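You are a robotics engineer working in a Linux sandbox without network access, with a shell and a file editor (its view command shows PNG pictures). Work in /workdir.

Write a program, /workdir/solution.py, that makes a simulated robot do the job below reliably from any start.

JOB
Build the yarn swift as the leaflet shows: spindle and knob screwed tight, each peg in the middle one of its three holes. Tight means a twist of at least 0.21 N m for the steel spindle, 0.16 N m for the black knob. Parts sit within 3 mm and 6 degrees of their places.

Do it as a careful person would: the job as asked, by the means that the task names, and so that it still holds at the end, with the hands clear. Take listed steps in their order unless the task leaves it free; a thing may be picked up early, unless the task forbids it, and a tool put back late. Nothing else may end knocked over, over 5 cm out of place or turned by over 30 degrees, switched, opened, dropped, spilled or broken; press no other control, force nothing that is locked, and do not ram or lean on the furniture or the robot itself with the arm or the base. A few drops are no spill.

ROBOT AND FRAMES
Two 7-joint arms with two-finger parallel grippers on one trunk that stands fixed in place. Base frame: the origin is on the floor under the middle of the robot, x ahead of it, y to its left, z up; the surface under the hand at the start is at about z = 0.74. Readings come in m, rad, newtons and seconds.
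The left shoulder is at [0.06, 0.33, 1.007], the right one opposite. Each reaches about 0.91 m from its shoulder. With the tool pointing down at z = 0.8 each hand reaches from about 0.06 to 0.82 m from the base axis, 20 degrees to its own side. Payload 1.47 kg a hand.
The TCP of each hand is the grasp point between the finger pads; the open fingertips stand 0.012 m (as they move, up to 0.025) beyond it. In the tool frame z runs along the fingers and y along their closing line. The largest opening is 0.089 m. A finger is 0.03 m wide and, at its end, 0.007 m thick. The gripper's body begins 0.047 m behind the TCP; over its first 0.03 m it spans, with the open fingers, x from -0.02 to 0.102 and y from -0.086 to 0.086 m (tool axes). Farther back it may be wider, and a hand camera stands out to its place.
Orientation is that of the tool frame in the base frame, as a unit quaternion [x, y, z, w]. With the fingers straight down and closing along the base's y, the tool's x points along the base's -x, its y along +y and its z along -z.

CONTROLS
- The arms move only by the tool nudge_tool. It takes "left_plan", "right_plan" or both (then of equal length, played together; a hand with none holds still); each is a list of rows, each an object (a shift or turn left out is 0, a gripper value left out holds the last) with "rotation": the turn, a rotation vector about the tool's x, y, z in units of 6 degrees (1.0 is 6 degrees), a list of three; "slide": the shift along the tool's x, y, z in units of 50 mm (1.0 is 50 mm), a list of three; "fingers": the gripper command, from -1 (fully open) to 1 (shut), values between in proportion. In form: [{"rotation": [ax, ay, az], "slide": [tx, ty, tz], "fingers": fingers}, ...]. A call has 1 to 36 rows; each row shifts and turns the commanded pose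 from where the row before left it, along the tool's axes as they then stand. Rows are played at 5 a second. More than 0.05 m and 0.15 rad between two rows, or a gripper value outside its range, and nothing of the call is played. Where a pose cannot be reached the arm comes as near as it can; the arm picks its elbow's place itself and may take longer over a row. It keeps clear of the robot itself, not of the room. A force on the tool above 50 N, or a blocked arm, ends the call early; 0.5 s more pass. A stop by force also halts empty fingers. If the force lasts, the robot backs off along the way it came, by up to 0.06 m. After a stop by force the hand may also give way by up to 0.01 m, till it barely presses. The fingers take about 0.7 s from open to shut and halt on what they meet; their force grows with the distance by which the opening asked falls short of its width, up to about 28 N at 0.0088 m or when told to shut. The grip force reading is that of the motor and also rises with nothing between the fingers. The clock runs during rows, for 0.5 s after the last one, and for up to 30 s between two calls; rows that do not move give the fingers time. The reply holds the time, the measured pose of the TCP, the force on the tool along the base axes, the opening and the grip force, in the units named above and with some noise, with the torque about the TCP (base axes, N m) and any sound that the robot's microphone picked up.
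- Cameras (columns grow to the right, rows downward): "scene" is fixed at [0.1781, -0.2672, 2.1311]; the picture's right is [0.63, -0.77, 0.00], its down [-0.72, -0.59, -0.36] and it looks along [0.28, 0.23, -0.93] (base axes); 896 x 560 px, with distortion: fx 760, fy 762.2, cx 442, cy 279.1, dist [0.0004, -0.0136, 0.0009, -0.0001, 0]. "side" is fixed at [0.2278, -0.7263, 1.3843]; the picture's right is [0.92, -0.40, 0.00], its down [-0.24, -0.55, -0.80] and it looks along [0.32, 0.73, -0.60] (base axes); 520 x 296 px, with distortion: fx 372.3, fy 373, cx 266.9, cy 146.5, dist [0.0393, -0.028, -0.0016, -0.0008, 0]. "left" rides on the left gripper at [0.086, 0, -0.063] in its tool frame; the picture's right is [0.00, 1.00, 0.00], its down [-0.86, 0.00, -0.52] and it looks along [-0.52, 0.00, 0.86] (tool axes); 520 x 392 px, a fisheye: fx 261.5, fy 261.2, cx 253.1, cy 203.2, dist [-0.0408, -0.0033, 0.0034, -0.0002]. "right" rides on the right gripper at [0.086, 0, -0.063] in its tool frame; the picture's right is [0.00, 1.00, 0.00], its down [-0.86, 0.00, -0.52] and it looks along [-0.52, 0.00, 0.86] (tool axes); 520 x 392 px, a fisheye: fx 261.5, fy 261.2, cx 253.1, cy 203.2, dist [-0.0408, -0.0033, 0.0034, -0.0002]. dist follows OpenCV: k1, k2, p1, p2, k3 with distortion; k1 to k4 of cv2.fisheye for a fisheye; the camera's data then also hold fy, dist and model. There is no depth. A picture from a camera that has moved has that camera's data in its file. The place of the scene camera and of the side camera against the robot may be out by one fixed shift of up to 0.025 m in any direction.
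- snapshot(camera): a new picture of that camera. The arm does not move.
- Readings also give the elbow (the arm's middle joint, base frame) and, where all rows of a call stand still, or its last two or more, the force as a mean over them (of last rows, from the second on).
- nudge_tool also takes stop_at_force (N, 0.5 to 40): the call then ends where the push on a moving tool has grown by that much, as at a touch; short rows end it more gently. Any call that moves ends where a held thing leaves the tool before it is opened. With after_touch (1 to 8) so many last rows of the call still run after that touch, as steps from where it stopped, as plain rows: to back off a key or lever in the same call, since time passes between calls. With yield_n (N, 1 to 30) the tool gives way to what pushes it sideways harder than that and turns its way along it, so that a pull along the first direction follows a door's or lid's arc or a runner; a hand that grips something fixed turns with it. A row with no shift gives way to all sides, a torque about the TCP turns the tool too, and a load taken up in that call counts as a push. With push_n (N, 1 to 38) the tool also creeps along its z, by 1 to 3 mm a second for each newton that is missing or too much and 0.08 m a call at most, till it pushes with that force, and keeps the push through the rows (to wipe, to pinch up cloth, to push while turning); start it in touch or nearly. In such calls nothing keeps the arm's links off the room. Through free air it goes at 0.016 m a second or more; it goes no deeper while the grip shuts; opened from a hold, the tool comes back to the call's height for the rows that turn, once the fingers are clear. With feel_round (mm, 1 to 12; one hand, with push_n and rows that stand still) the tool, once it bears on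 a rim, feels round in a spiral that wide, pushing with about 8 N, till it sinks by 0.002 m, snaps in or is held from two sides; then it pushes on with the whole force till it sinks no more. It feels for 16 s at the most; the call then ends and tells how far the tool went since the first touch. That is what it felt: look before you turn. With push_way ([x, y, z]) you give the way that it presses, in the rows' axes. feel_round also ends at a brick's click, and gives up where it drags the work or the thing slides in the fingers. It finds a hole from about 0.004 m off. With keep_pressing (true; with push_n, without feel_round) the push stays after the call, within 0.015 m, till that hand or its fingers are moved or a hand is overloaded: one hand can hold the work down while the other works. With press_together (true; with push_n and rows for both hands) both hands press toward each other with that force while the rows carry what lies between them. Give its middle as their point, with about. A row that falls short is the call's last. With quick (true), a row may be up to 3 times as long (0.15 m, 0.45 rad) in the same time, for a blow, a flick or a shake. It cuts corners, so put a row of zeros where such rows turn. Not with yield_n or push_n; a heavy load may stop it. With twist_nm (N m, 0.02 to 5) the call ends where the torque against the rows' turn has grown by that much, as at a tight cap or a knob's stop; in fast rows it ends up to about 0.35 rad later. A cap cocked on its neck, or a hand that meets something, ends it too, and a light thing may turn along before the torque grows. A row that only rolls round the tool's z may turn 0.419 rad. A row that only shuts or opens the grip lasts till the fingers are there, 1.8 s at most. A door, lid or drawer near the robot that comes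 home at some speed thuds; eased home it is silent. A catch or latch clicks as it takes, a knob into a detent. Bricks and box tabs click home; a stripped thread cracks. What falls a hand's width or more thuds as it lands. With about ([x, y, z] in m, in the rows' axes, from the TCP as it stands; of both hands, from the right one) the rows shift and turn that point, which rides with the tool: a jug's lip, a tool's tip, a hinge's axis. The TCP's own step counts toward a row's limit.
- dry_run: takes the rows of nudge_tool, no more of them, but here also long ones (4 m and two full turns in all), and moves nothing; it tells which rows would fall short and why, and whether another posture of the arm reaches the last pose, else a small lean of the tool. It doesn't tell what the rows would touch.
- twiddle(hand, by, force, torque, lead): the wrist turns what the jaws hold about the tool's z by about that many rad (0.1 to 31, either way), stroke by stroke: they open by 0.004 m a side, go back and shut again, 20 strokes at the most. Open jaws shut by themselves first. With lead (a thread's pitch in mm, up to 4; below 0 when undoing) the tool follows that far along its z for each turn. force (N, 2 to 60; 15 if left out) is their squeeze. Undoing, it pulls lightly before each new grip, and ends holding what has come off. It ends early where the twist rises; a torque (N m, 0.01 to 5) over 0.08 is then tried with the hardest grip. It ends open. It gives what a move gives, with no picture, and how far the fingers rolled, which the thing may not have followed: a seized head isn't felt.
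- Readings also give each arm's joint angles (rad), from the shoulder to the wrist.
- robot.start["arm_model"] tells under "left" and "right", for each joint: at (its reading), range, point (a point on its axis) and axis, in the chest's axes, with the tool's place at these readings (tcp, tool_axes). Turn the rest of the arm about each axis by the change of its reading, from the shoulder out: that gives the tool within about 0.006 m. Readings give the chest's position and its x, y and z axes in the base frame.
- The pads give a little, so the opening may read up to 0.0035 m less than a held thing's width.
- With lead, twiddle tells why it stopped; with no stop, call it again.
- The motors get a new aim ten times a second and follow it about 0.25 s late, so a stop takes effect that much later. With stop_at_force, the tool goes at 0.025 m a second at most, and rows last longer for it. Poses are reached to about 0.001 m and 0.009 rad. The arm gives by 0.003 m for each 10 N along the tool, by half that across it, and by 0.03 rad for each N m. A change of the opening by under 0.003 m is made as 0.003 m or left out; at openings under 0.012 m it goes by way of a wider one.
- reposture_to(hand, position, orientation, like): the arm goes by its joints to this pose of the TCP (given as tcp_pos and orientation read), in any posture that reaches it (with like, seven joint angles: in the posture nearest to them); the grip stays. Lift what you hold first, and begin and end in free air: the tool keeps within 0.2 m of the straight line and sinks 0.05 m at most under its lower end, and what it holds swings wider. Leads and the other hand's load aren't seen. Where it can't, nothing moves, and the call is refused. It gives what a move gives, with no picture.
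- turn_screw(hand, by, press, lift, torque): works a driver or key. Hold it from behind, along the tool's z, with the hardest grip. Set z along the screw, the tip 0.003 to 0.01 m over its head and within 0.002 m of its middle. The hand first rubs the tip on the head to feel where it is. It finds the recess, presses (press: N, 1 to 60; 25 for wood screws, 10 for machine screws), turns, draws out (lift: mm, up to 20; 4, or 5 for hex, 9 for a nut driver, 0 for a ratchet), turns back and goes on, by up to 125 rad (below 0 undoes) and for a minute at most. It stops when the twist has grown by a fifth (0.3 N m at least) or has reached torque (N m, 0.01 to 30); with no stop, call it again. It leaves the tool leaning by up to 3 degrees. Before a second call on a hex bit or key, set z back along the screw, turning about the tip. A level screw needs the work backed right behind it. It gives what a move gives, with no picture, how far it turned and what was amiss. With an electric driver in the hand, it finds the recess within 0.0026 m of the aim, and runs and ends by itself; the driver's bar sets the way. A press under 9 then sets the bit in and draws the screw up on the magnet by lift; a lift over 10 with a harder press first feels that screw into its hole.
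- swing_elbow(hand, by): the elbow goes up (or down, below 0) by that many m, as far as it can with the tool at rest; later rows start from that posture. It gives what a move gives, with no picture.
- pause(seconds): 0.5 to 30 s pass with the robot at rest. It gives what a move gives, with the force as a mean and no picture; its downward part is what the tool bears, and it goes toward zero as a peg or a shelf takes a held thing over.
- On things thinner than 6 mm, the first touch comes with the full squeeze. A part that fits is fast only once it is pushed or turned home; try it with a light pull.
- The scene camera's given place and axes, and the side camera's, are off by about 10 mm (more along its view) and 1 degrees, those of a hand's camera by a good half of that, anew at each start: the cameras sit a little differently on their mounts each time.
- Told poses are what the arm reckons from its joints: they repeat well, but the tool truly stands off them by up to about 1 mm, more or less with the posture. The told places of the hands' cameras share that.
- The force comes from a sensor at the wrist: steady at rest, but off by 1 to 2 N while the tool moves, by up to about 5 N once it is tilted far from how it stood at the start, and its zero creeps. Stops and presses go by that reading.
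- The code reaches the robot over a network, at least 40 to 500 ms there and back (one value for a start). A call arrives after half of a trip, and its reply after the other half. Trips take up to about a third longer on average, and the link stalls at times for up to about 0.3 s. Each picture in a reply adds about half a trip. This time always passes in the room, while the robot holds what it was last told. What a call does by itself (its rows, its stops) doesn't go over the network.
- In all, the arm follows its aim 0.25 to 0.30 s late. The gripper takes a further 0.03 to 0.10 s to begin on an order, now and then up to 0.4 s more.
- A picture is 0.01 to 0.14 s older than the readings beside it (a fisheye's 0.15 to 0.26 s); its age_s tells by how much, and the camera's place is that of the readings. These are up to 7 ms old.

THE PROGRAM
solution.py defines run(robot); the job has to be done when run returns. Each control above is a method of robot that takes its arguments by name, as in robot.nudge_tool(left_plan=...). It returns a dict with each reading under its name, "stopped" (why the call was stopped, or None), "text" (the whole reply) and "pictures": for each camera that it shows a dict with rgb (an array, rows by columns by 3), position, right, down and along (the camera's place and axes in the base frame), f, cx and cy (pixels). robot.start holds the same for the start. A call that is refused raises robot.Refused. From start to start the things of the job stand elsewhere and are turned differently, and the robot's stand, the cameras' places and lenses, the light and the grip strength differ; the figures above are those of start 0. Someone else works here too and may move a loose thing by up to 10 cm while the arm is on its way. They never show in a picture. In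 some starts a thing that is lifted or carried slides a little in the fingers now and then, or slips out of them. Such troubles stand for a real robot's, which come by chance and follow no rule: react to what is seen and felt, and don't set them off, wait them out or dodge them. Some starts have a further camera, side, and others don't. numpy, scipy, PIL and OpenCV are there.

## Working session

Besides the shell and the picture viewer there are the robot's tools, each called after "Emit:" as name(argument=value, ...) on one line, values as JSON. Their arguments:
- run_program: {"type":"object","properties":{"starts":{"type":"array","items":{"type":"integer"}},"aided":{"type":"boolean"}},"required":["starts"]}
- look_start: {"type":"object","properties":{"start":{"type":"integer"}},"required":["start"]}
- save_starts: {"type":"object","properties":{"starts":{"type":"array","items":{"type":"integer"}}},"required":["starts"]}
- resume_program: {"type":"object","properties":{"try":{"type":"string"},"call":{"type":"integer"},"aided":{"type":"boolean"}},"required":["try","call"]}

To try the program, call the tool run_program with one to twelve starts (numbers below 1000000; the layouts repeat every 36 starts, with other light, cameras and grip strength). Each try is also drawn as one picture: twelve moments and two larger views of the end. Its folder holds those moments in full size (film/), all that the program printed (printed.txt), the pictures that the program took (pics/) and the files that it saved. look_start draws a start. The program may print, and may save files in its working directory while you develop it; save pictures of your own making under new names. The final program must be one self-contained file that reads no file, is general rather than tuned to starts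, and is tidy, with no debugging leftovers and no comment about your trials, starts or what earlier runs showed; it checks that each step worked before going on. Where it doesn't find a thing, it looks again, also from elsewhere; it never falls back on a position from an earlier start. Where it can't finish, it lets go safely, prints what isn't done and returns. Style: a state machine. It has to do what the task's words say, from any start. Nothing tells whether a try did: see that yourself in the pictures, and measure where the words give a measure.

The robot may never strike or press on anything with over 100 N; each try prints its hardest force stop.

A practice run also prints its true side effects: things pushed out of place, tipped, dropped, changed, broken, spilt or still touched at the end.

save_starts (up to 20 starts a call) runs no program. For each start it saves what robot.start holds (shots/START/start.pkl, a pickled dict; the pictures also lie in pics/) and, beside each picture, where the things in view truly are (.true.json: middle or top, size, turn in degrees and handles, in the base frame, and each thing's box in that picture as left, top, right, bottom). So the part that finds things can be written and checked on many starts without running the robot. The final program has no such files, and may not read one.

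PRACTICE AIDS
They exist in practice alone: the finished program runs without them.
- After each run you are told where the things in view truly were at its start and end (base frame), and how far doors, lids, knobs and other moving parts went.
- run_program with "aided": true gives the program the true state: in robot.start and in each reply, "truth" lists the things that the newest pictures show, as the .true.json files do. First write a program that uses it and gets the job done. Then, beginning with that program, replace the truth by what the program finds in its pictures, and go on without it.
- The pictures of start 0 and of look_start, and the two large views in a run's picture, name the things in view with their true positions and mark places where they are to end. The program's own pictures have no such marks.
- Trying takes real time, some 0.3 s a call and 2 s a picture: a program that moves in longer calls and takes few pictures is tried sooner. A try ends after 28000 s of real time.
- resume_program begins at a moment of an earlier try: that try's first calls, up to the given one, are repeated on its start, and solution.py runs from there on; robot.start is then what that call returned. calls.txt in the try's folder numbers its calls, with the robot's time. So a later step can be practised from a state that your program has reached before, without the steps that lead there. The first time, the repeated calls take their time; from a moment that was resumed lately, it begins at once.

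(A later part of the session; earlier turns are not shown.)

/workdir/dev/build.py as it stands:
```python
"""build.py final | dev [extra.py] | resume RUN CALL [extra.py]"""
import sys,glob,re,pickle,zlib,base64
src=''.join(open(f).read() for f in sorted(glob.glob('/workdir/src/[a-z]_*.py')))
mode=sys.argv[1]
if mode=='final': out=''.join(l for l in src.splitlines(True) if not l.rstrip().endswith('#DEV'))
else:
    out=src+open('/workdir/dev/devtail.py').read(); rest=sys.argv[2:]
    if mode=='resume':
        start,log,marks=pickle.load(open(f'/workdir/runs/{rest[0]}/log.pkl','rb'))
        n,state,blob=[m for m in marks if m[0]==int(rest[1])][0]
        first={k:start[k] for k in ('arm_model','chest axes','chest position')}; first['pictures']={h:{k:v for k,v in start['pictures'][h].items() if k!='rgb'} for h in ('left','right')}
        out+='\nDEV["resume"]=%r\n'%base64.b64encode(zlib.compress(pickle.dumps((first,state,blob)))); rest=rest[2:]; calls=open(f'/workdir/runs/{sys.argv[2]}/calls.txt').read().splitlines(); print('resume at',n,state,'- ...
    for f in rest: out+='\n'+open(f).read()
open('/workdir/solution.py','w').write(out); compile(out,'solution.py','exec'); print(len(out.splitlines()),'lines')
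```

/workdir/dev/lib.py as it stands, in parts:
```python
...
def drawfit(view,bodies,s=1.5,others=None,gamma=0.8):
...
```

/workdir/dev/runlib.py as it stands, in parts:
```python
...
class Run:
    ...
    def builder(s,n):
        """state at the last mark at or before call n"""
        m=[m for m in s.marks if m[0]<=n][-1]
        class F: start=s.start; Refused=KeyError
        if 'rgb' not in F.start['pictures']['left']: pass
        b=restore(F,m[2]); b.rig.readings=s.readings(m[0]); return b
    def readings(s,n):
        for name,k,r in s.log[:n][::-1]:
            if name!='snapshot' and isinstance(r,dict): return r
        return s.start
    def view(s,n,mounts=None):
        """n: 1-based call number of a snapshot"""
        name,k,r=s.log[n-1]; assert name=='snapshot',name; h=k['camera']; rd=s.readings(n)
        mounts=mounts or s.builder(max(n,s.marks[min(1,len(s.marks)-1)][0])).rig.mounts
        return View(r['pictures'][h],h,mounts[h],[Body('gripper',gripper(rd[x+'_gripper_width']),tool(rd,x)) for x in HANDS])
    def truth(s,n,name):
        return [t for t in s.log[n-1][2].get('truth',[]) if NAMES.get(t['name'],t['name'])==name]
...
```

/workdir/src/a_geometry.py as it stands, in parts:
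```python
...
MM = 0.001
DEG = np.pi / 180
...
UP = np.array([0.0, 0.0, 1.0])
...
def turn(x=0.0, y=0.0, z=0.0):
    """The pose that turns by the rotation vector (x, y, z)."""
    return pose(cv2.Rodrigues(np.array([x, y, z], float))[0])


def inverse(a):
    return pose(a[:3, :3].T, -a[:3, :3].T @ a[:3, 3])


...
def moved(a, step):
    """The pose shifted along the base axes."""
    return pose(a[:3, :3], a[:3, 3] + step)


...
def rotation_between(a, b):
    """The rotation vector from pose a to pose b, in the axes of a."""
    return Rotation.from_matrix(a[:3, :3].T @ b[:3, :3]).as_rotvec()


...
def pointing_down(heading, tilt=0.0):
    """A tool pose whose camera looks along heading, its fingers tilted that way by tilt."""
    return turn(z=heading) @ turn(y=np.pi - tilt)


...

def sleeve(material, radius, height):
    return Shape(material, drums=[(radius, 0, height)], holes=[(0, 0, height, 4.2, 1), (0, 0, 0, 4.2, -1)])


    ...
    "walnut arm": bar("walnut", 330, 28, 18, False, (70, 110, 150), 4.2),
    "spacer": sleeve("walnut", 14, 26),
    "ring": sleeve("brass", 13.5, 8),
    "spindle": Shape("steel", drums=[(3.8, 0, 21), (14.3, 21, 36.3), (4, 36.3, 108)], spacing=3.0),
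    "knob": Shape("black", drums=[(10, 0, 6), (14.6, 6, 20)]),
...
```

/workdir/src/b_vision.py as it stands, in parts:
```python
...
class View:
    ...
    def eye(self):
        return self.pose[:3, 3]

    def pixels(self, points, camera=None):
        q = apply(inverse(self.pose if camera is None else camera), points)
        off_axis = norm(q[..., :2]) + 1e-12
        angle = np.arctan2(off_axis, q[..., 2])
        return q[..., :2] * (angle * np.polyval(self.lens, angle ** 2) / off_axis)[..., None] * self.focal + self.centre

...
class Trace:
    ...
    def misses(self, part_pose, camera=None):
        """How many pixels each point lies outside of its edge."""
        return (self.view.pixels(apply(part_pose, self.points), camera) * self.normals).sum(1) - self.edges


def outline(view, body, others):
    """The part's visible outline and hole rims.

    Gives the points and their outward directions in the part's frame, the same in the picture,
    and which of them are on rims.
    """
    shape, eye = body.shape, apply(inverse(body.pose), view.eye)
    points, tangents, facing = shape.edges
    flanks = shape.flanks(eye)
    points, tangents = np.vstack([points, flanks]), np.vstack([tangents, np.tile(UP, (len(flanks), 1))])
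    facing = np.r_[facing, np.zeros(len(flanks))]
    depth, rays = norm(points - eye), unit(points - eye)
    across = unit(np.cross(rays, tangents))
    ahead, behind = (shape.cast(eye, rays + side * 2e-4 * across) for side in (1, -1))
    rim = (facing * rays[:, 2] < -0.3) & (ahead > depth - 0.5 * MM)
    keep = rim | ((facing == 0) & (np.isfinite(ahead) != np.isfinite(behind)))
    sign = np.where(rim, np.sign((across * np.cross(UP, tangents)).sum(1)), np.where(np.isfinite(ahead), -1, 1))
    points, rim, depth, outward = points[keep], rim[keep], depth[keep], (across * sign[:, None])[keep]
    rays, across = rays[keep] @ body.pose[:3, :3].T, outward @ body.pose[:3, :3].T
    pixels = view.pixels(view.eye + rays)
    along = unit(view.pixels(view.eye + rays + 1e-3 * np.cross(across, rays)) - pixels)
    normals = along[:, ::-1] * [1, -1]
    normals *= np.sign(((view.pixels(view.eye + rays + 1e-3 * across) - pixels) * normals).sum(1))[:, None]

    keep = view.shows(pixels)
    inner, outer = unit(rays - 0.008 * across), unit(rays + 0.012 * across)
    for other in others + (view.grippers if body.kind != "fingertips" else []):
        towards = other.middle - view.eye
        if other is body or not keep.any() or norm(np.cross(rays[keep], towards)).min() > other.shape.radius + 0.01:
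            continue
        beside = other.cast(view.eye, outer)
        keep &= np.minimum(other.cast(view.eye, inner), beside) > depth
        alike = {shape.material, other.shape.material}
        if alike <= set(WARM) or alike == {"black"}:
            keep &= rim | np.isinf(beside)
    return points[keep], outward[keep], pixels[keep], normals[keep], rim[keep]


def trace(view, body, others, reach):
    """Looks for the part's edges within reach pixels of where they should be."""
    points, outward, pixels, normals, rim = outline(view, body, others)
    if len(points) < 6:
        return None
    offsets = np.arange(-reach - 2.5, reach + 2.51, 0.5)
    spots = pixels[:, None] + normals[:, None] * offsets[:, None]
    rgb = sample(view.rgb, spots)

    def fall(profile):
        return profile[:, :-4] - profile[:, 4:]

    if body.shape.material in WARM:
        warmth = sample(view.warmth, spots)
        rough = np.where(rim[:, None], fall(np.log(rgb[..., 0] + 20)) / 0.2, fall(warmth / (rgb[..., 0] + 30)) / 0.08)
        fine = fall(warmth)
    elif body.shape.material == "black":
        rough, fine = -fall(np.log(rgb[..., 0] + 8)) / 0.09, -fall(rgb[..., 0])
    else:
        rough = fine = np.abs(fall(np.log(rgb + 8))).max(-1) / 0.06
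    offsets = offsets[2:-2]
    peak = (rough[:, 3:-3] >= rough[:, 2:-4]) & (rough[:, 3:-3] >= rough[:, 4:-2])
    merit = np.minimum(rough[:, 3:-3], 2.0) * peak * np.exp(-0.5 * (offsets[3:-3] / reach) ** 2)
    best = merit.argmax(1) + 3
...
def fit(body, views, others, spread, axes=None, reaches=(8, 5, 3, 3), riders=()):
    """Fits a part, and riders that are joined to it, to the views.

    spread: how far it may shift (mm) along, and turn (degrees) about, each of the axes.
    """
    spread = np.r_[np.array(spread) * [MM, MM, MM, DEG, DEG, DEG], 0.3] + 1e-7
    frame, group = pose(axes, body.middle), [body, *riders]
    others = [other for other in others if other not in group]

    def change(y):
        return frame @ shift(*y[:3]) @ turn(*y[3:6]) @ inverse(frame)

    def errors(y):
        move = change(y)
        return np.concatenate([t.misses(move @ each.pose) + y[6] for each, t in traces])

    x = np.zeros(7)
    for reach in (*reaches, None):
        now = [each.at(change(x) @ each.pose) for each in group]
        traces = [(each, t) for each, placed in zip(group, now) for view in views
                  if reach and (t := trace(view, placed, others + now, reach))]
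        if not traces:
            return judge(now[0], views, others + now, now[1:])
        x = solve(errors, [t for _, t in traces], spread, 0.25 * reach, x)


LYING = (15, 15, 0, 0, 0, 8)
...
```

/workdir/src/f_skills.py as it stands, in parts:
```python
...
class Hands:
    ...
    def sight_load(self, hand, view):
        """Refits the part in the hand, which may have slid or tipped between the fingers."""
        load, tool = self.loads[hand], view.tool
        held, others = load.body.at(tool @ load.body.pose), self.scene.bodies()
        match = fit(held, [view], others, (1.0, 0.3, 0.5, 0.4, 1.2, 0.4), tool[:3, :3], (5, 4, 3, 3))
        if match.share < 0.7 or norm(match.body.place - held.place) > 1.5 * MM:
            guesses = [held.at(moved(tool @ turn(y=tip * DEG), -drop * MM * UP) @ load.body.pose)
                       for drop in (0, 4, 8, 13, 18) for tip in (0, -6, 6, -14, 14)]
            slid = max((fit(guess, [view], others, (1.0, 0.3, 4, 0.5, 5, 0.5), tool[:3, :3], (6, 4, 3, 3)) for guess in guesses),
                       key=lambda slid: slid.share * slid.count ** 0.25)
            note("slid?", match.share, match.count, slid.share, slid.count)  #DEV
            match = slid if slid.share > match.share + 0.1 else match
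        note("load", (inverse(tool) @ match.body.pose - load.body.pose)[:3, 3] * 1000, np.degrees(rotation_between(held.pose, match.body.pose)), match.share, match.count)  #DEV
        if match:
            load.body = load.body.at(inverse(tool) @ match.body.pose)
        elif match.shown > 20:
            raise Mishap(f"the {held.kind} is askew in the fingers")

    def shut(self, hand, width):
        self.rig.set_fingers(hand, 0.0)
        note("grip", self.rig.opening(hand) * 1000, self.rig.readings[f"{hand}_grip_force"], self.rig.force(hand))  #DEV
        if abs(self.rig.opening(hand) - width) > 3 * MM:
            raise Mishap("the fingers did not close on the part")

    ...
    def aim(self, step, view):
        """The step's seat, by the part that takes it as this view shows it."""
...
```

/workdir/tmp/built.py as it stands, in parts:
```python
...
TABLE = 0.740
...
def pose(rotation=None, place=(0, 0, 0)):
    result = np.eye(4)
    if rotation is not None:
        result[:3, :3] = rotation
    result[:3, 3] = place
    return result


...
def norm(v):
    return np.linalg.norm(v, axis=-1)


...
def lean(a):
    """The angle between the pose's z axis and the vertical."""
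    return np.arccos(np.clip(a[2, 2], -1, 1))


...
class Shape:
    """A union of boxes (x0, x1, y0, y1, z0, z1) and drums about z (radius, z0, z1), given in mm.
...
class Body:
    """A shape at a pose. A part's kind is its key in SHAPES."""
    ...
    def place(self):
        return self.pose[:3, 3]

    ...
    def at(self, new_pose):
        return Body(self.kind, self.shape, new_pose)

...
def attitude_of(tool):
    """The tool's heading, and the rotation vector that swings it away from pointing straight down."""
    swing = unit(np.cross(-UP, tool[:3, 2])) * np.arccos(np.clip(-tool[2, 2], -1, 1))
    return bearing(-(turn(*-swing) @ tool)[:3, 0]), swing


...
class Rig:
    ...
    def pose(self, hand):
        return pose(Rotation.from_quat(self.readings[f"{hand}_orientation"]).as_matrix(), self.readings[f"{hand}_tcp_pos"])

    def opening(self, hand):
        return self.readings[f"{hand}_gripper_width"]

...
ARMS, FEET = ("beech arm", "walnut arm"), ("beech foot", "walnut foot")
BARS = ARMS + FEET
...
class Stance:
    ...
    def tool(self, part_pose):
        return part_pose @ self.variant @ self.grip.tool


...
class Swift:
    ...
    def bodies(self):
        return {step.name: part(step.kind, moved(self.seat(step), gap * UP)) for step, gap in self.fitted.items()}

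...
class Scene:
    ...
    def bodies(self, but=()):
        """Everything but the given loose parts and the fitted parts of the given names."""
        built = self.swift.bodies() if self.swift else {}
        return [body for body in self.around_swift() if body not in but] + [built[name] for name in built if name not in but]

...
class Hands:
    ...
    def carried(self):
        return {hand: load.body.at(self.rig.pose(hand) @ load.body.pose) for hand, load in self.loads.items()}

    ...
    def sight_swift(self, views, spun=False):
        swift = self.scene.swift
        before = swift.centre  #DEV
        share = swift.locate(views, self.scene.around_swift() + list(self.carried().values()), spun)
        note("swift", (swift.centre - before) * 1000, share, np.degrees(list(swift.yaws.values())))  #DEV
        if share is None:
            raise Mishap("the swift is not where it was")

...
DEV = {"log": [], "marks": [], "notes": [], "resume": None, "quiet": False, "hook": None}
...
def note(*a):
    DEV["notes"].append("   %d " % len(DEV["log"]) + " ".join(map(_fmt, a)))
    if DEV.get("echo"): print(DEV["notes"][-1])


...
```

```bash
cd /workdir && cat >> dev/runlib.py <<'EOF'
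def zoom(v,bodies,centre,half=55,s=5,others=None):
    im=drawfit(v,bodies,s,others); c=(v.pixels(centre)*s).astype(int); h=half*s
    im=cv2.copyMakeBorder(im,h,h,h,h,0); return im[c[1]:c[1]+2*h,c[0]:c[0]+2*h]
EOF
python3 - <<'EOF'
import sys; sys.path.insert(0,'/workdir/dev')
from runlib import *
R=Run('019_start0'); ims=[]
for n,h in ((22,'right'),(42,'left')):
    b=R.builder(n); v=R.view(n); L=b.loads[h]; held=L.body.at(v.tool@L.body.pose); sp=b.scene.swift.bodies()['spindle']
    ims.append(zoom(v,[held,sp],held.middle-[0,0,0.012],70,5,b.scene.bodies()+[held]))
    print(R.truth(n,L.body.kind),held.middle, np.degrees(np.pi-lean(v.tool)))
cv2.imwrite('tmp/a.png',np.hstack(ims))
EOF
```

```text
[{'name': 'wooden spacer', 'centre': [0.493, 0.033, 0.891], 'size': [0.028, 0.028, 0.026], 'yaw': 20.0, 'tilt': 1, 'foot_top_z': [0.878, 0.905]}] [0.493 0.034 0.891] 0.3623799907493177
[{'name': 'brass bearing ring', 'centre': [0.67, -0.304, 0.744], 'size': [0.027, 0.027, 0.008], 'yaw': -159.0, 'tilt': 0, 'foot_top_z': [0.74, 0.748]}, {'name': 'brass bearing ring', 'centre': [0.494, 0.032, 0.882], 'size': [0.027, 0.027, 0.008], 'yaw': -63.0, 'tilt': 1, 'foot_top_z': [0.878, 0.886]}] [0.493 0.033 0.882] 11.914438576185713
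```

View /workdir/tmp/a.png

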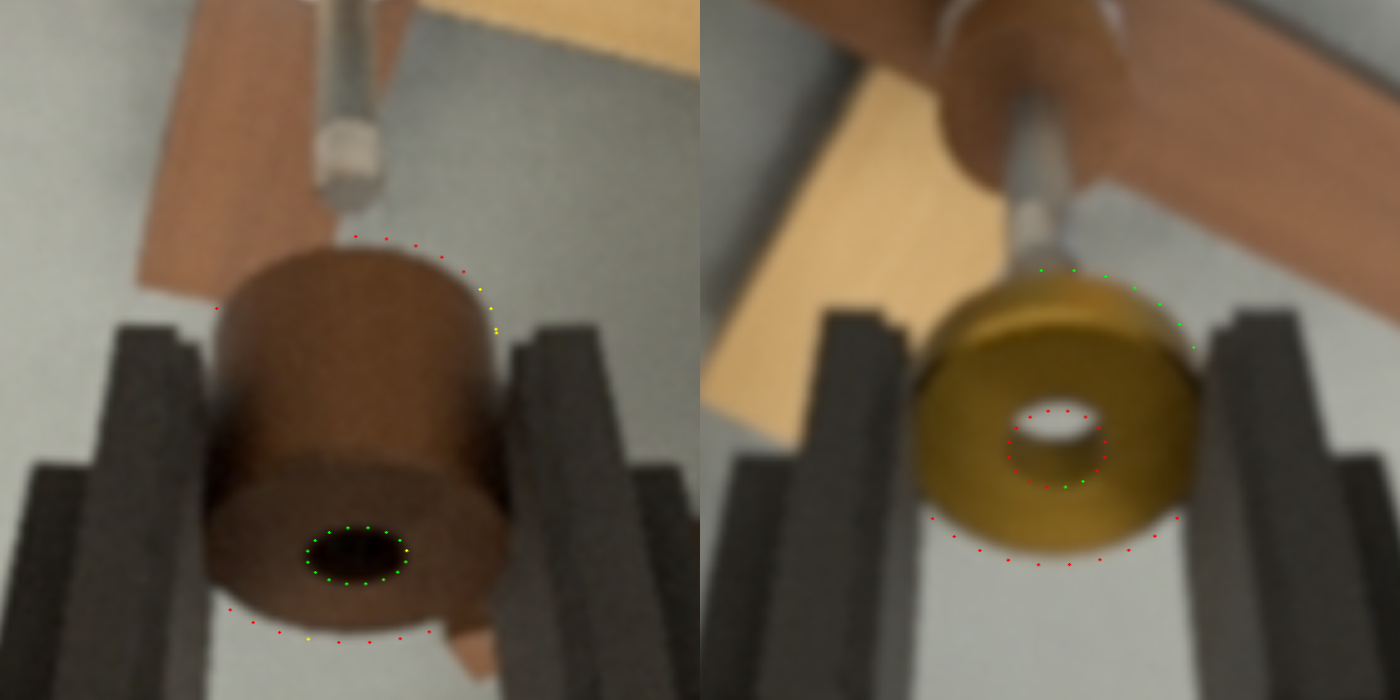

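```bash
cd /workdir && python3 - <<'EOF'
p='src/b_vision.py'; s=open(p).read()
s=s.replace('''        rough = np.where(rim[:, None], fall(np.log(rgb[..., 0] + 20)) / 0.2, fall(warmth / (rgb[..., 0] + 30)) / 0.08)
''','''        rough = np.maximum(rim[:, None] * fall(np.log(rgb[..., 0] + 20)) / 0.2, fall(warmth / (rgb[..., 0] + 30)) / 0.08)
''')
open(p,'w').write(s)
EOF
cat > tmp/a.py <<'EOF'
import sys; sys.path.insert(0,'/workdir/dev')
from runlib import *
R=Run('019_start0')
def res(body,v,others):
    t=trace(v,body,others,4); d=t.misses(body.pose)[t.found]; return '%5.2f %4.2f %d/%d'%(np.mean(d),np.sqrt(np.mean(np.minimum(d**2,4))),len(d),len(t.found))
for n,n0,h,R0,H,mat in ((22,17,'right',14,26,'walnut'),(42,36,'left',13.5,8,'brass')):
    b=R.builder(n); v=R.view(n); L=b.loads[h]; v0=R.view(n0); b0=R.builder(n0)
    ly=min((x for x in b0.scene.loose if x.kind==L.body.kind),key=lambda x:norm(x.place-v0.eye))
    for dr in (0,0.3,0.6):
      for c in (0.6,1.0,1.4,1.8):
        r=R0-dr; sh=Shape(mat,drums=[(r,c,H-c),(r-c,0,H)],holes=[(0,0,H,4.2,1),(0,0,0,4.2,-1)])
        held=Body(L.body.kind,sh,v.tool@L.body.pose); m=fit(held,[v],b.scene.bodies(),(1.0,0.3,0.5,0.4,1.2,0.4),v.tool[:3,:3],(5,4,3,3))
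        o=[x for x in b0.scene.bodies() if x is not ly]; m0=fit(Body(ly.kind,sh,ly.pose),[v0],o,LYING)
        print(L.body.kind,r,c,(v.tool[:3,:3].T@(m.body.middle-held.middle)*1000).round(2),res(m.body,v,b.scene.bodies()),'|',res(m0.body,v0,o),(m0.body.place[:2]*1000).round(1))
EOF
python3 tmp/a.py
```

```text
spacer 14 0.6 [-2.06 -0.18  1.79]  0.08 0.45 36/36 |  0.51 0.83 65/65 [ 445.8 -133.1]
spacer 14 1.0 [-1.6  -0.18  1.39] -0.05 0.43 36/36 |  0.40 0.73 65/65 [ 445.8 -133.2]
spacer 14 1.4 [-1.07 -0.13  0.93] -0.21 0.47 35/35 |  0.26 0.66 63/63 [ 445.7 -133.3]
spacer 14 1.8 [-0.48 -0.11  0.41] -0.32 0.59 34/34 |  0.15 0.65 63/63 [ 445.7 -133.4]
spacer 13.7 0.6 [-1.68 -0.09  1.48] -0.12 0.30 35/35 |  0.18 0.53 63/63 [ 445.8 -133.1]
spacer 13.7 1.0 [-1.15 -0.11  1.02] -0.20 0.43 36/36 |  0.07 0.46 63/63 [ 445.8 -133.2]
spacer 13.7 1.4 [-0.55 -0.17  0.49] -0.37 0.51 34/34 | -0.06 0.45 61/61 [ 445.8 -133.3]
spacer 13.7 1.8 [-0.02 -0.12  0.02] -0.48 0.63 33/33 | -0.19 0.52 61/61 [ 445.8 -133.3]
spacer 13.4 0.6 [-1.08 -0.04  1.01] -0.26 0.33 37/37 | -0.16 0.37 63/63 [ 445.8 -133.1]
spacer 13.4 1.0 [-0.61 -0.05  0.56] -0.35 0.46 37/37 | -0.27 0.39 63/63 [ 445.8 -133.2]
spacer 13.4 1.4 [-0.   -0.11  0.05] -0.49 0.58 36/36 | -0.40 0.51 61/61 [ 445.8 -133.2]
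spacer 13.4 1.8 [ 0.45 -0.11 -0.38] -0.62 0.74 36/36 | -0.52 0.65 61/61 [ 445.8 -133.2]
ring 13.5 0.6 [ 0.02 -0.06  0.57]  0.82 0.88 27/33 |  0.12 0.84 54/54 [712.3  11.6]
ring 13.5 1.0 [ 0.24 -0.04  0.33]  0.64 0.71 26/32 |  0.03 0.76 54/54 [712.3  11.7]
ring 13.5 1.4 [ 0.51 -0.04  0.05]  0.47 0.55 26/32 | -0.09 0.66 54/54 [712.4  11.6]
ring 13.5 1.8 [ 0.73 -0.02 -0.23]  0.34 0.46 26/32 | -0.17 0.67 54/54 [712.3  11.7]
ring 13.2 0.6 [ 0.49 -0.02  0.14]  0.59 0.65 27/33 | -0.17 0.64 54/54 [712.6  11.5]
ring 13.2 1.0 [ 0.79 -0.04 -0.16]  0.40 0.48 27/33 | -0.31 0.63 54/54 [712.5  11.6]
ring 13.2 1.4 [ 0.88 -0.   -0.32]  0.25 0.39 27/33 | -0.39 0.61 54/54 [712.4  11.6]
ring 13.2 1.8 [ 1.14 -0.02 -0.6 ]  0.05 0.32 26/32 | -0.48 0.64 54/54 [712.4  11.6]
ring 12.9 0.6 [ 0.95  0.01 -0.27]  0.29 0.39 27/33 | -0.50 0.69 53/53 [712.7  11.4]
ring 12.9 1.0 [ 1.22  0.04 -0.57]  0.13 0.31 28/33 | -0.61 0.75 53/53 [712.6  11.5]
ring 12.9 1.4 [ 1.45  0.06 -0.82] -0.01 0.31 28/33 | -0.73 0.81 53/53 [712.5  11.6]
ring 12.9 1.8 [ 1.58  0.02 -0.94] -0.20 0.44 28/33 | -0.82 0.88 53/53 [712.5  11.6]
```

```bash
cd /workdir && python3 - <<'EOF'
p='src/a_geometry.py'; s=open(p).read()
s=s.replace('''def sleeve(material, radius, height):
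    return Shape(material, drums=[(radius, 0, height)], holes=[(0, 0, height, 4.2, 1), (0, 0, 0, 4.2, -1)])
''','''def chamfered(radius, low, high):
    return [(radius, low + 1.3, high - 1.3), (radius - 1.3, low, high)]


def sleeve(material, radius, height):
    return Shape(material, drums=chamfered(radius, 0, height), holes=[(0, 0, height, 4.2, 1), (0, 0, 0, 4.2, -1)])
''')
s=s.replace('sleeve("walnut", 14, 26)','sleeve("walnut", 13.6, 26)').replace('sleeve("brass", 13.5, 8)','sleeve("brass", 13.2, 8)')
s=s.replace('drums=[(3.8, 0, 21), (14.3, 21, 36.3), (4, 36.3, 108)]','drums=[(3.8, 0, 21), *chamfered(14.6, 21, 37), (4, 37, 107), (3.2, 107, 108)]')
open(p,'w').write(s)
p='src/b_vision.py'; s=open(p).read()
s=s.replace("[MM, MM, MM, DEG, DEG, DEG], 0.3] + 1e-7","[MM, MM, MM, DEG, DEG, DEG], 0.5] + 1e-7")
open(p,'w').write(s)
p='src/f_skills.py'; s=open(p).read()
a=s.index('        held, others = load.body.at(tool'); b=s.index('        note("load"')
s=s[:a]+'''        held, others = load.body.at(tool @ load.body.pose), self.scene.bodies()
        axes = pointing_down(attitude_of(tool)[0])[:3, :3]
        match = fit(held, [view], others, (0.8, 0.2, 0.1, 0.2, 0.4, 0.2), axes, (5, 4, 3, 3))
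        if match.share < 0.75 or norm(match.body.middle - held.middle) > 1.6 * MM:
            guesses = [held.at(moved(tool @ turn(y=tip * DEG), -drop * MM * UP) @ load.body.pose)
                       for drop in (0, 4, 8, 13, 18) for tip in (0, -6, 6, -14, 14)]
            slid = max((fit(guess, [view], others, (0.3, 0.2, 4, 0.2, 3, 0.2), axes, (6, 4, 3, 3)) for guess in guesses),
                       key=lambda slid: slid.share * slid.count ** 0.25 - 0.5 * norm(rotation_between(held.pose, slid.body.pose)))
            note("slid?", match.share, match.count, (match.body.middle - held.middle) @ axes * 1000, slid.share, slid.count)  #DEV
            match = slid if slid.share > match.share - 0.03 else match
'''+s[b:]
s=s.replace('''note("load", (inverse(tool) @ match.body.pose - load.body.pose)[:3, 3] * 1000, np.degrees(rotation_between(held.pose, match.body.pose)), match.share, match.count)''','''note("load", (match.body.middle - held.middle) @ axes * 1000, np.degrees(rotation_between(held.pose, match.body.pose)), match.share, match.count)''')
s=s.replace('''        if abs(self.rig.opening(hand) - width) > 3 * MM:
''','''        if not -4.5 * MM < self.rig.opening(hand) - width < 2.5 * MM:
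''')
open(p,'w').write(s)
EOF
cat > tmp/a.py <<'EOF'
import sys; sys.path.insert(0,'/workdir/dev')
from runlib import *
DEV['echo']=True
for r,n,h in (('015_start0',88,'right'),('018_start0',3,'right'),('019_start0',22,'right'),('019_start0',42,'left'),('015_start0',61,'right'),('015_start0',48,'left')):
    R=Run(r); b=R.builder(n); b.rig.readings=R.readings(n); v=R.view(n); print(b.step.name); b.sight_load(h,v)
    if b.step.on: print((b.aim(b.step,v)[:3,3]*1000).round(1), [t['centre'] for t in R.truth(n,b.step.on)])
EOF
python3 tmp/a.py;  python3 dev/build.py resume 019_start0 40
```

```text
spindle
   0 load [-0.26 0.13 0.01] [0.06 -0.43 0.00] 0.96 54
   0 swift [-0.35 -0.32 -0.00] 0.93 [160.4 -109.3]
   0 aim walnut foot [-0.05 0.21 -0.00] 0.94 114
[490.9  31.6 745. ] [[0.492, 0.031, 0.753]]
spindle
   0 load [-0.22 0.11 0.01] [0.05 -0.42 0.00] 0.94 53
   0 swift [-0.24 -0.30 -0.00] 0.92 [160.4 -109.4]
   0 aim walnut foot [0.01 0.34 -0.00] 0.91 113
[491.1  31.7 745. ] [[0.492, 0.031, 0.753]]
spacer
   0 load [-0.06 -0.12 0.07] [-0.08 0.13 -0.00] 1.00 35
   0 swift [-1.2 -0.55 -0.00] 0.95 [110.0 -158.8]
   0 aim spindle [0.14 0.55 -0.00] 0.94 80
[492.6  33.6 782. ] [[0.493, 0.033, 0.799]]
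lower ring
   0 slid? 0.70 26 [0.35 0.08 -0.03] 0.74 27
   0 load [0.14 0.06 0.42] [-0.01 -4.7 0.01] 0.74 27
   0 swift [0.0 0.0 0.0] None [110.1 -158.8]
resume at 40 MOUNT -> call 149
2108 linesTraceback (most recent call last):
  File "/workdir/tmp/a.py", line 6, in <module>
    if b.step.on: print((b.aim(b.step,v)[:3,3]*1000).round(1), [t['centre'] for t in R.truth(n,b.step.on)])
                         ~~~~~^^^^^^^^^^
  File "/workdir/tmp/built.py", line 1657, in aim
    self.sight_swift([view])
    ~~~~~~~~~~~~~~~~^^^^^^^^
  File "/workdir/tmp/built.py", line 1554, in sight_swift
    raise Mishap("the swift is not where it was")
built.Mishap: the swift is not where it was
```

```bash
cd /workdir && python3 - <<'EOF'
import sys; sys.path.insert(0,'/workdir/dev')
from runlib import *
R=Run('019_start0'); n=42; b=R.builder(n); b.rig.readings=R.readings(n); v=R.view(n); B=b.scene.swift.bodies(); O=b.scene.bodies()+list(b.carried().values())
for k in FEET:
    m=fit(B[k],[v],b.scene.bodies(but=[k])+list(b.carried().values()),(1,1,0,0,0,6),reaches=(10,6,4,3,3)); print(k,m.share,m.count,m.shown,(m.body.place-B[k].place)*1000)
cv2.imwrite('tmp/a.png',drawfit(v,O,2.5))
EOF
```

```text
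beech foot 0.9845481528747999 76 77 [ 0.737 -0.354 -0.   ]
walnut foot 0.4999346387239834 59 100 [1.091 0.475 0.   ]
```

View /workdir/tmp/a.png

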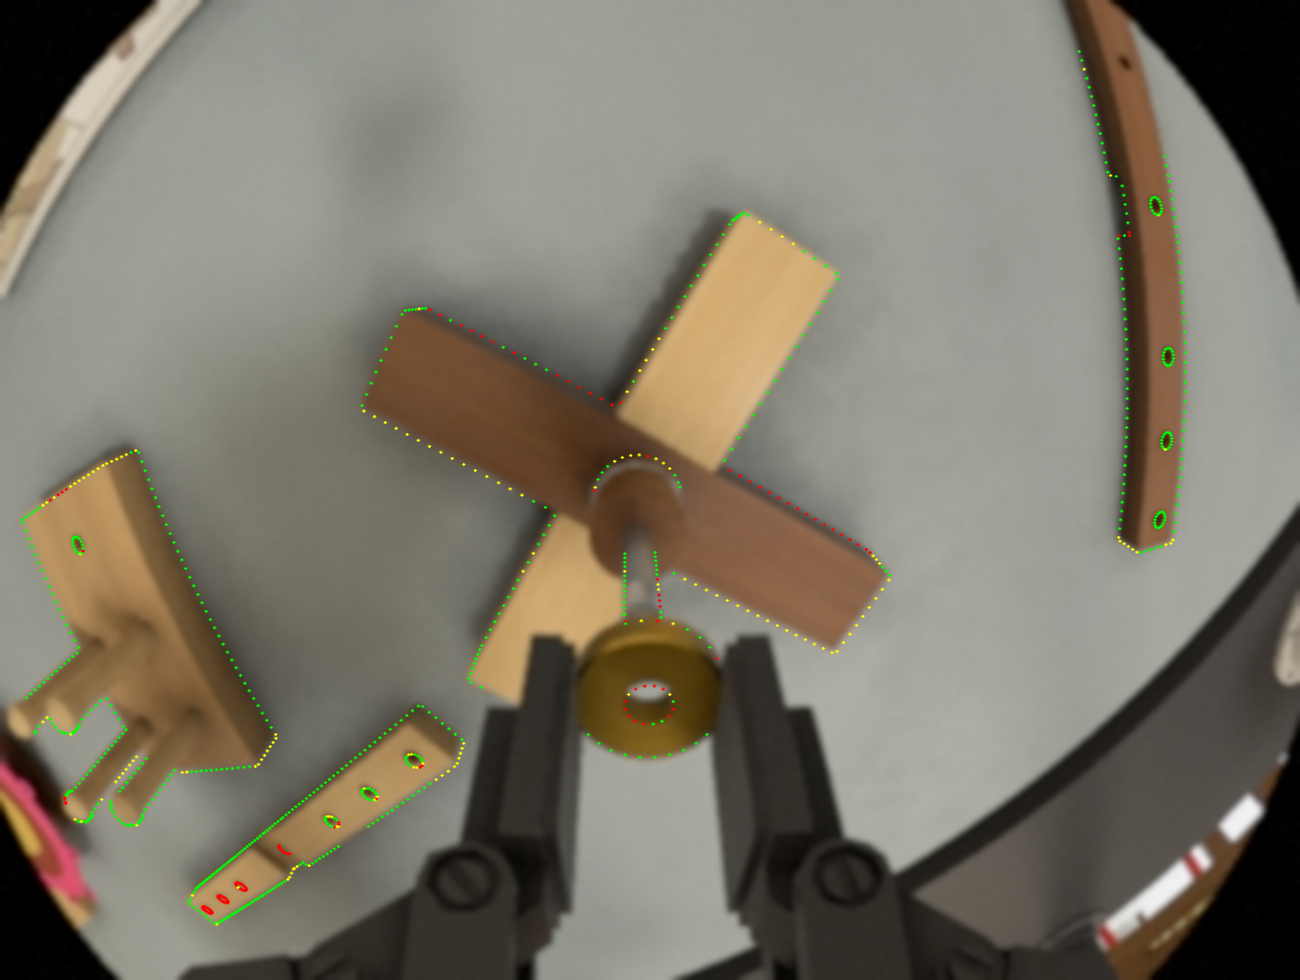

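```bash
cd /workdir && python3 - <<'EOF'
p='src/b_vision.py'; s=open(p).read()
old=s[s.index("    keep = rim | ((facing == 0)"):s.index("    points, rim, depth, outward = points[keep]")]
new='''    keep = rim | ((facing == 0) & (np.isfinite(ahead) != np.isfinite(behind)))
    sign = np.where(rim, np.sign((across * np.cross(UP, tangents)).sum(1)), np.where(np.isfinite(ahead), -1, 1))
    if shape.material == "walnut" and len(shape.boxes):
        # Dark side faces merge with their shadows, so the top face's border is used as well.
        up, half = np.rint(body.pose[2, :3]), np.ptp(shape.corners, axis=0) / 2
        from_top = points - shape.middle - up * half
        crease = ~keep & (np.abs(from_top @ up) < 0.1 * MM) & (np.abs(from_top) > half - 0.1 * MM).any(1)
        keep, sign = keep | crease, np.where(crease, np.sign((across * from_top).sum(1)), sign)
'''
s=s.replace(old,new); open(p,'w').write(s)
EOF
python3 tmp/a.py;  python3 - <<'EOF'
import sys; sys.path.insert(0,'/workdir/dev')
from runlib import *
ims=[]
for r,n in (('019_start0',42),('018_start0',25),('015_start0',61),('015_start0',69)):
    R=Run(r); b=R.builder(n); b.rig.readings=R.readings(n); v=R.view(n); DEV['echo']=True; b.sight_swift([v]); ims.append(drawfit(v,b.scene.bodies()+list(b.carried().values()),1.35))
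cv2.imwrite('tmp/a.png',np.vstack([np.hstack(ims[:2]),np.hstack(ims[2:])]))
EOF
```

```text
spindle
   0 load [-0.26 0.13 0.01] [0.06 -0.43 0.00] 0.96 54
   0 swift [-0.36 -0.31 -0.00] 0.71 [160.4 -109.3]
   0 aim walnut foot [-0.03 0.24 -0.00] 0.71 116
[490.9  31.6 745. ] [[0.492, 0.031, 0.753]]
spindle
   0 load [-0.22 0.11 0.01] [0.05 -0.42 0.00] 0.94 53
   0 swift [-0.24 -0.30 -0.00] 0.70 [160.4 -109.4]
   0 aim walnut foot [-0.00 0.27 -0.00] 0.70 115
[491.   31.7 745. ] [[0.492, 0.031, 0.753]]
spacer
   0 load [-0.06 -0.12 0.07] [-0.08 0.13 -0.00] 1.00 35
   0 swift [-1.2 -0.41 -0.00] 0.94 [110.0 -158.8]
   0 aim spindle [0.17 0.45 -0.00] 0.94 80
[492.6  33.7 782. ] [[0.493, 0.033, 0.799]]
lower ring
   0 slid? 0.70 26 [0.35 0.08 -0.03] 0.74 27
   0 load [0.14 0.06 0.42] [-0.01 -4.7 0.01] 0.74 27
   0 swift [0.93 -0.72 -0.00] 0.62 [110.0 -158.8]
   0 aim spindle [0.64 -0.08 -0.00] 0.84 43
[495.   32.8 808. ] [[0.494, 0.033, 0.799]]
walnut foot
   0 load [-0.66 0.22 0.11] [-0.04 -0.63 -0.40] 0.92 56
   0 swift [-0.03 0.50 -0.00] 0.78 [160.2]
   0 aim beech foot [0.01 0.04 -0.00] 0.78 78
[490.4  30.9 740. ] [[0.49, 0.03, 0.753]]
beech foot
   0 load [-0.03 0.11 0.04] [-0.04 0.02 -0.07] 1.00 89
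   0 swift [0.93 -0.72 -0.00] 0.62 [110.0 -158.8]
   0 swift [0.58 -0.06 -0.00] 0.53 [110.3 -158.7]
   0 swift [-0.10 0.48 -0.00] 0.79 [160.3]
   0 swift [0.01 -0.01 -0.00] 0.89 [160.5 -109.4]
```

View /workdir/tmp/a.png

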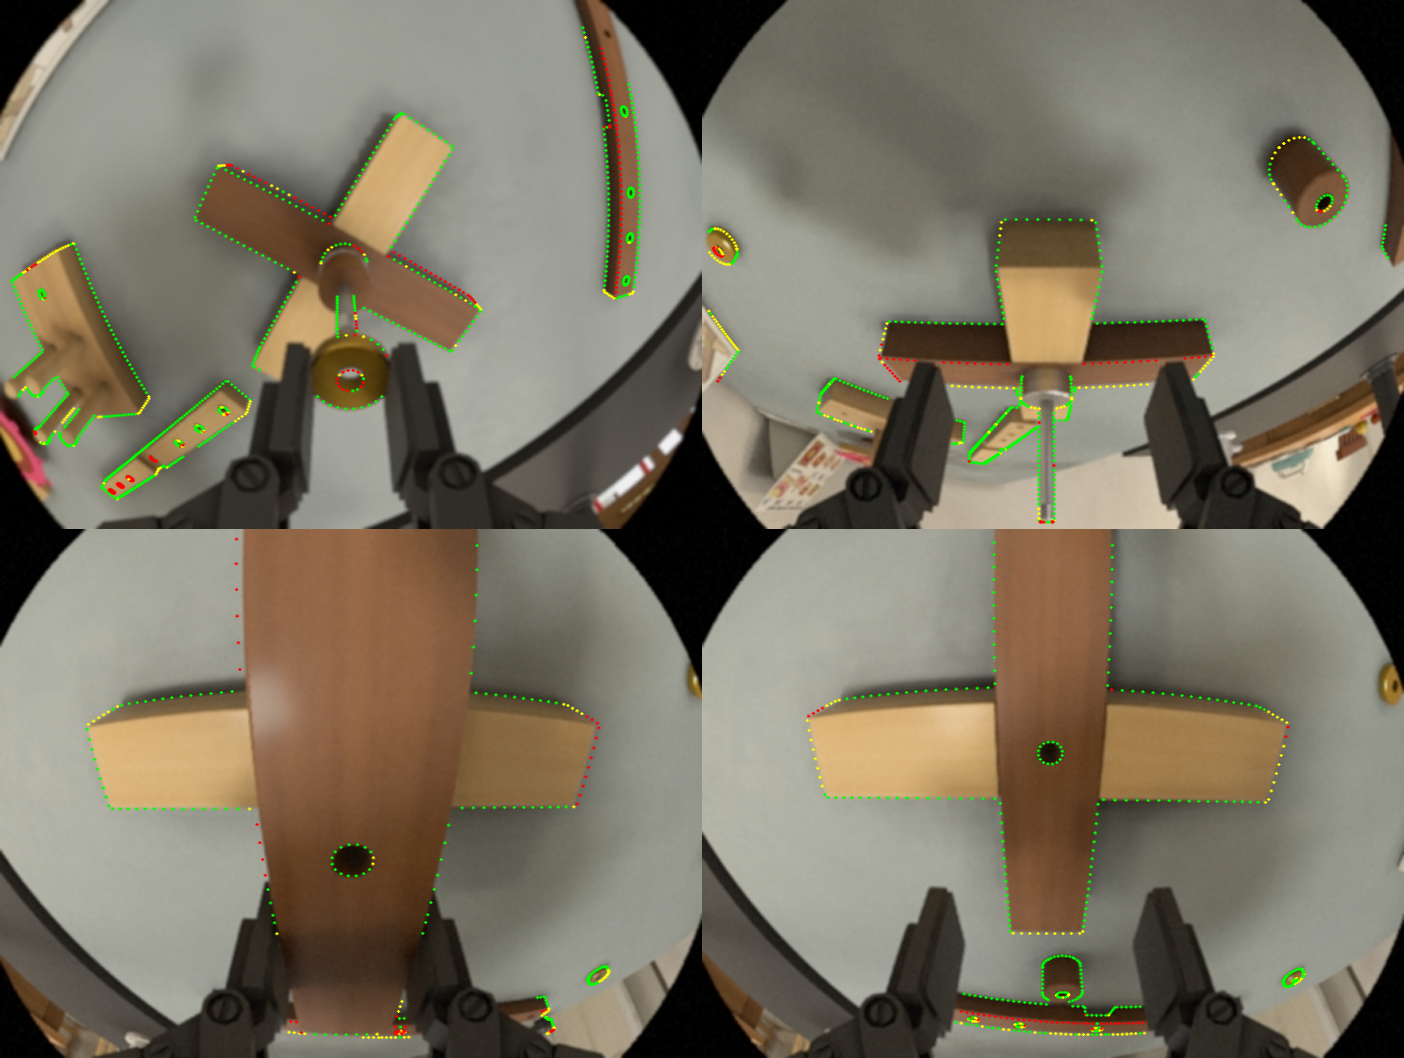

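```bash
cd /workdir && python3 - <<'EOF'
p='src/b_vision.py'; s=open(p).read()
s=s.replace('''    if shape.material == "walnut" and len(shape.boxes):
        # Dark''','''    shaded = rim
    if shape.material == "walnut" and len(shape.boxes):
        # Dark''')
s=s.replace('''        keep, sign = keep | crease, np.where(crease, np.sign((across * from_top).sum(1)), sign)
    points, rim, depth, outward = points[keep], rim[keep], depth[keep], (across * sign[:, None])[keep]
''','''        keep, shaded, sign = keep | crease, rim | crease, np.where(crease, np.sign((across * from_top).sum(1)), sign)
    points, rim, shaded, depth, outward = (a[keep] for a in (points, rim, shaded, depth, across * sign[:, None]))
''')
s=s.replace("    return points[keep], outward[keep], pixels[keep], normals[keep], rim[keep]","    return points[keep], outward[keep], pixels[keep], normals[keep], shaded[keep]")
s=s.replace("    and which of them are on rims.","    and which of them have shade beyond them.")
s=s.replace("    points, outward, pixels, normals, rim = outline(view, body, others)","    points, outward, pixels, normals, shaded = outline(view, body, others)")
s=s.replace("np.maximum(rim[:, None] * fall(","np.maximum(shaded[:, None] * fall(")
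open(p,'w').write(s)
EOF
cat > tmp/b.py <<'EOF'
import sys; sys.path.insert(0,'/workdir/dev')
from runlib import *
# per close view: free z of the camera against lying bars
for r,ns in (('015_start0',(32,37,43,52,55,61,69,72,88)),('018_start0',(23,25)),('019_start0',(3,7,17,22,33,36,42))):
    R=Run(r)
    for n in ns:
        b=R.builder(n); b.rig.readings=R.readings(n); v=R.view(n); O=b.scene.bodies()+list(b.carried().values()); out=[]
        for body in b.scene.bodies():
            if body.kind in BARS and norm(body.middle-v.eye)<0.26:
                o=[x for x in O if norm(x.place-body.place)>1e-9 or x.kind!=body.kind]
                m=fit(body,[v],o,(5,5,5,0,0,4))
                if m.count>40: out.append('%s %s %.2f'%(body.kind,((m.body.place-body.place)*1000).round(1),m.share))
        print(r[:3],n,v.hand,'eye z %.0f'%((v.eye[2]-TABLE)*1000),out)
EOF
python3 tmp/b.py
```

```text
015 32 right eye z 138 ['walnut arm [-0.4 -0.6 -1.1] 1.00', 'beech foot [-0.1 -1.2 -1.5] 1.00']
015 37 right eye z 126 ['walnut foot [ 0.2  9.3 -6.9] 0.68']
015 43 left eye z 135 ['beech foot [ 0.3 -0.5  0.1] 0.94']
015 52 left eye z 141 ['walnut foot [-0.8 -2.8 -2.6] 0.85', 'beech foot [-0.4  0.1 -0.9] 0.94']
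015 55 right eye z 137 ['walnut foot [-1.   0.3 -2.1] 1.00', 'walnut arm [-2.  -0.2 -2.4] 0.89', 'beech foot [-0.8  0.9 -1.1] 0.99']
015 61 right eye z 132 ['beech foot [-1.2  0.2 -1.7] 1.00']
015 69 right eye z 144 ['beech foot [-0.4 -0.5 -1.6] 0.99', 'walnut foot [-0.2 -0.7 -1.9] 1.00']
015 72 left eye z 189 []
015 88 right eye z 207 ['beech foot [-0.1 -0.4  1. ] 1.00', 'walnut foot [ 0.5 -0.5 -2.6] 0.93']
018 23 right eye z 220 ['beech foot [ 0.   0.5 -1.4] 1.00', 'walnut foot [-0.1  0.6 -2.4] 0.97']
018 25 right eye z 106 ['beech foot [-0.2  1.8 -1.4] 1.00', 'walnut foot [-0.5  1.4 -1.7] 0.99']
019 3 right eye z 106 ['beech foot [-0.   1.5 -0.9] 1.00', 'walnut foot [-0.6  1.3 -1.3] 0.98']
019 7 left eye z 251 ['beech foot [ 0.9  1.  -2.1] 0.95', 'walnut foot [ 0.8  1.  -2.1] 0.96']
019 17 right eye z 147 ['walnut arm [-0.1 -0.6 -2.1] 0.91']
019 22 right eye z 231 ['beech foot [-1.6 -0.8 -1.6] 0.97', 'walnut foot [-1.4 -0.7 -1.8] 0.99']
019 33 right eye z 190 ['beech foot [-0.6 -0.3 -1.7] 1.00', 'walnut foot [-0.3 -0.2 -1.9] 0.99']
019 36 left eye z 154 []
019 42 left eye z 237 ['beech foot [ 0.7 -0.3 -0.1] 0.98', 'walnut foot [ 1.1 -0.4 -1.9] 0.64']
```

```bash
cd /workdir && sed -i 's/(5,5,5,0,0,4)/(5,5,0,0,0,4)/' tmp/b.py && python3 tmp/b.py | cut -c1-170; python3 dev/build.py resume 019_start0 40
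```

```text
015 32 right eye z 138 ['walnut arm [-0.4 -0.5 -0. ] 1.00', 'beech foot [-2.   0.1 -0. ] 0.97']
015 37 right eye z 126 ['walnut foot [-0.5 -2.3 -0. ] 0.74']
015 43 left eye z 135 ['beech foot [ 0.3 -0.5  0. ] 0.94']
015 52 left eye z 141 ['walnut foot [-0.5 -1.1 -0. ] 0.96', 'beech foot [ 0. -0. -0.] 0.94']
015 55 right eye z 137 ['walnut foot [ 0.3 -0.7 -0. ] 0.99', 'walnut arm [ 2.6  0.7 -0. ] 0.95', 'beech foot [-0.2 -0.5 -0. ] 0.99']
015 61 right eye z 132 ['beech foot [-0.1  0.5 -0. ] 0.79']
015 69 right eye z 144 ['beech foot [ 0.5 -0.2 -0. ] 0.89', 'walnut foot [ 0.2  0.6 -0. ] 1.00']
015 72 left eye z 189 []
015 88 right eye z 207 ['beech foot [-0.  -0.4  0. ] 1.00', 'walnut foot [-0.4  0.3 -0. ] 0.85']
018 23 right eye z 220 ['beech foot [-0.3  0.2 -0. ] 1.00', 'walnut foot [ 0.3 -0.2 -0. ] 0.77']
018 25 right eye z 106 ['beech foot [ 0.4  0.4 -0. ] 1.00', 'walnut foot [ 0.2 -1.4 -0. ] 0.56']
019 3 right eye z 106 ['beech foot [ 0.4  0.5 -0. ] 1.00', 'walnut foot [ 0.2 -0.7 -0. ] 0.75']
019 7 left eye z 251 ['beech foot [ 1.   1.6 -0. ] 0.95', 'walnut foot [ 0.5  0.9 -0. ] 0.92']
019 17 right eye z 147 ['walnut arm [ 0.7  2.  -0. ] 0.73']
019 22 right eye z 231 ['beech foot [-1.  -0.6 -0. ] 0.97', 'walnut foot [-1.4 -0.4 -0. ] 0.91']
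019 33 right eye z 190 ['beech foot [ 0.2 -0.1 -0. ] 0.97', 'walnut foot [-0.1  0.2 -0. ] 0.92']
019 36 left eye z 154 []
019 42 left eye z 237 ['beech foot [ 0.7 -0.4  0. ] 0.98', 'walnut foot [ 1.2 -0.7 -0. ] 0.62']
resume at 40 MOUNT -> call 149
2115 lines
```

Emit:
resume_program(try="019_start0", call=149, aided=true)

```text
start 0: the program ran to its end; ended at 408 s after 27 calls; force stops 0; side effects: sw ring1 is still touched; picture: runs/020_start0/film.png
truly, at the start (base frame, m): beech foot middle [0.536, 0.083, 0.753], turned 84.0 degrees; walnut foot middle [0.576, -0.118, 0.753], turned -43.0 degrees; beech arm middle [0.453, 0.344, 0.749], turned 92.0 degrees; walnut arm middle [0.359, 0.085, 0.749], turned -82.0 degrees; wooden spacer middle [0.446, -0.134, 0.753], turned 60.0 degrees; brass bearing ring middle [0.67, -0.304, 0.744], turned -159.0 degrees; brass bearing ring middle [0.713, 0.011, 0.744], turned -55.0 degrees; wooden peg middle [0.563, 0.324, 0.798], turned 67.0 degrees; wooden peg middle [0.544, 0.278, 0.798], turned 67.0 degrees; wooden peg middle [0.609, 0.305, 0.798], turned 67.0 degrees; wooden peg middle [0.59, 0.258, 0.798], turned 67.0 degrees; steel spindle middle [0.765, 0.212, 0.751], turned -73.0 degrees; black knob middle [0.608, -0.397, 0.75], turned 164.0 degrees; peg block middle [0.6, 0.281, 0.753], turned -113.0 degrees
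truly, at the end (base frame, m): beech foot middle [0.495, 0.033, 0.753], turned 110.0 degrees; walnut foot middle [0.495, 0.033, 0.753], turned 21.0 degrees; beech arm middle [0.453, 0.344, 0.749], turned 92.0 degrees; walnut arm middle [0.451, -0.23, 0.749], turned 150.0 degrees; wooden spacer middle [0.495, 0.033, 0.795], turned 13.0 degrees; brass bearing ring middle [0.67, -0.304, 0.744], turned -159.0 degrees; brass bearing ring middle [0.496, 0.03, 0.863], turned -63.0 degrees; wooden peg middle [0.563, 0.324, 0.798], turned 67.0 degrees; wooden peg middle [0.544, 0.278, 0.798], turned 67.0 degrees; wooden peg middle [0.609, 0.305, 0.798], turned 67.0 degrees; wooden peg middle [0.59, 0.258, 0.798], turned 67.0 degrees; steel spindle middle [0.495, 0.033, 0.799], turned -66.0 degrees; black knob middle [0.608, -0.397, 0.75], turned 164.0 degrees; peg block middle [0.6, 0.281, 0.753], turned -113.0 degrees; leaflet middle [0.894, 0.02, 0.873], turned -91.0 degrees
lower ring: it does not go home
Not done
calls 27 real 55
```

```bash
cd /workdir && cat runs/020_start0/notes.txt
```

```text
1 t=370 MOUNT lower ring
   3 slid? 0.66 25 [0.40 0.03 -0.02] 0.77 29
   3 load [-5.9 0.06 9.2] [0.01 -13.3 -0.00] 0.77 29
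   3 swift [0.79 -0.52 -0.00] 0.62 [110.0 -158.7]
   3 aim spindle [-0.08 0.32 -0.00] 0.83 40
   6 gap 36.05 [0.30 0.20 0.10]
   8 gap 36.15 [-0.50 0.50 0.90]
   10 gap 35.85 [-0.20 0.60 0.80]
   12 gap 36.25 [-0.40 0.30 1.0]
   14 gap 35.85 [-0.20 0.40 0.60]
   16 gap 36.55 [-0.20 0.70 0.50]
   18 gap 35.55 [-0.40 0.80 0.90]
   20 gap 36.15 [-0.40 0.80 0.50]
   22 gap 35.25 [-0.50 0.60 0.90]
   24 gap 36.05 [-0.40 0.50 0.60]
   26 gap 35.65 [-0.20 0.50 0.90]
27 t=408 RECOVER lower ring
27 t=408 GIVE_UP lower ring
```

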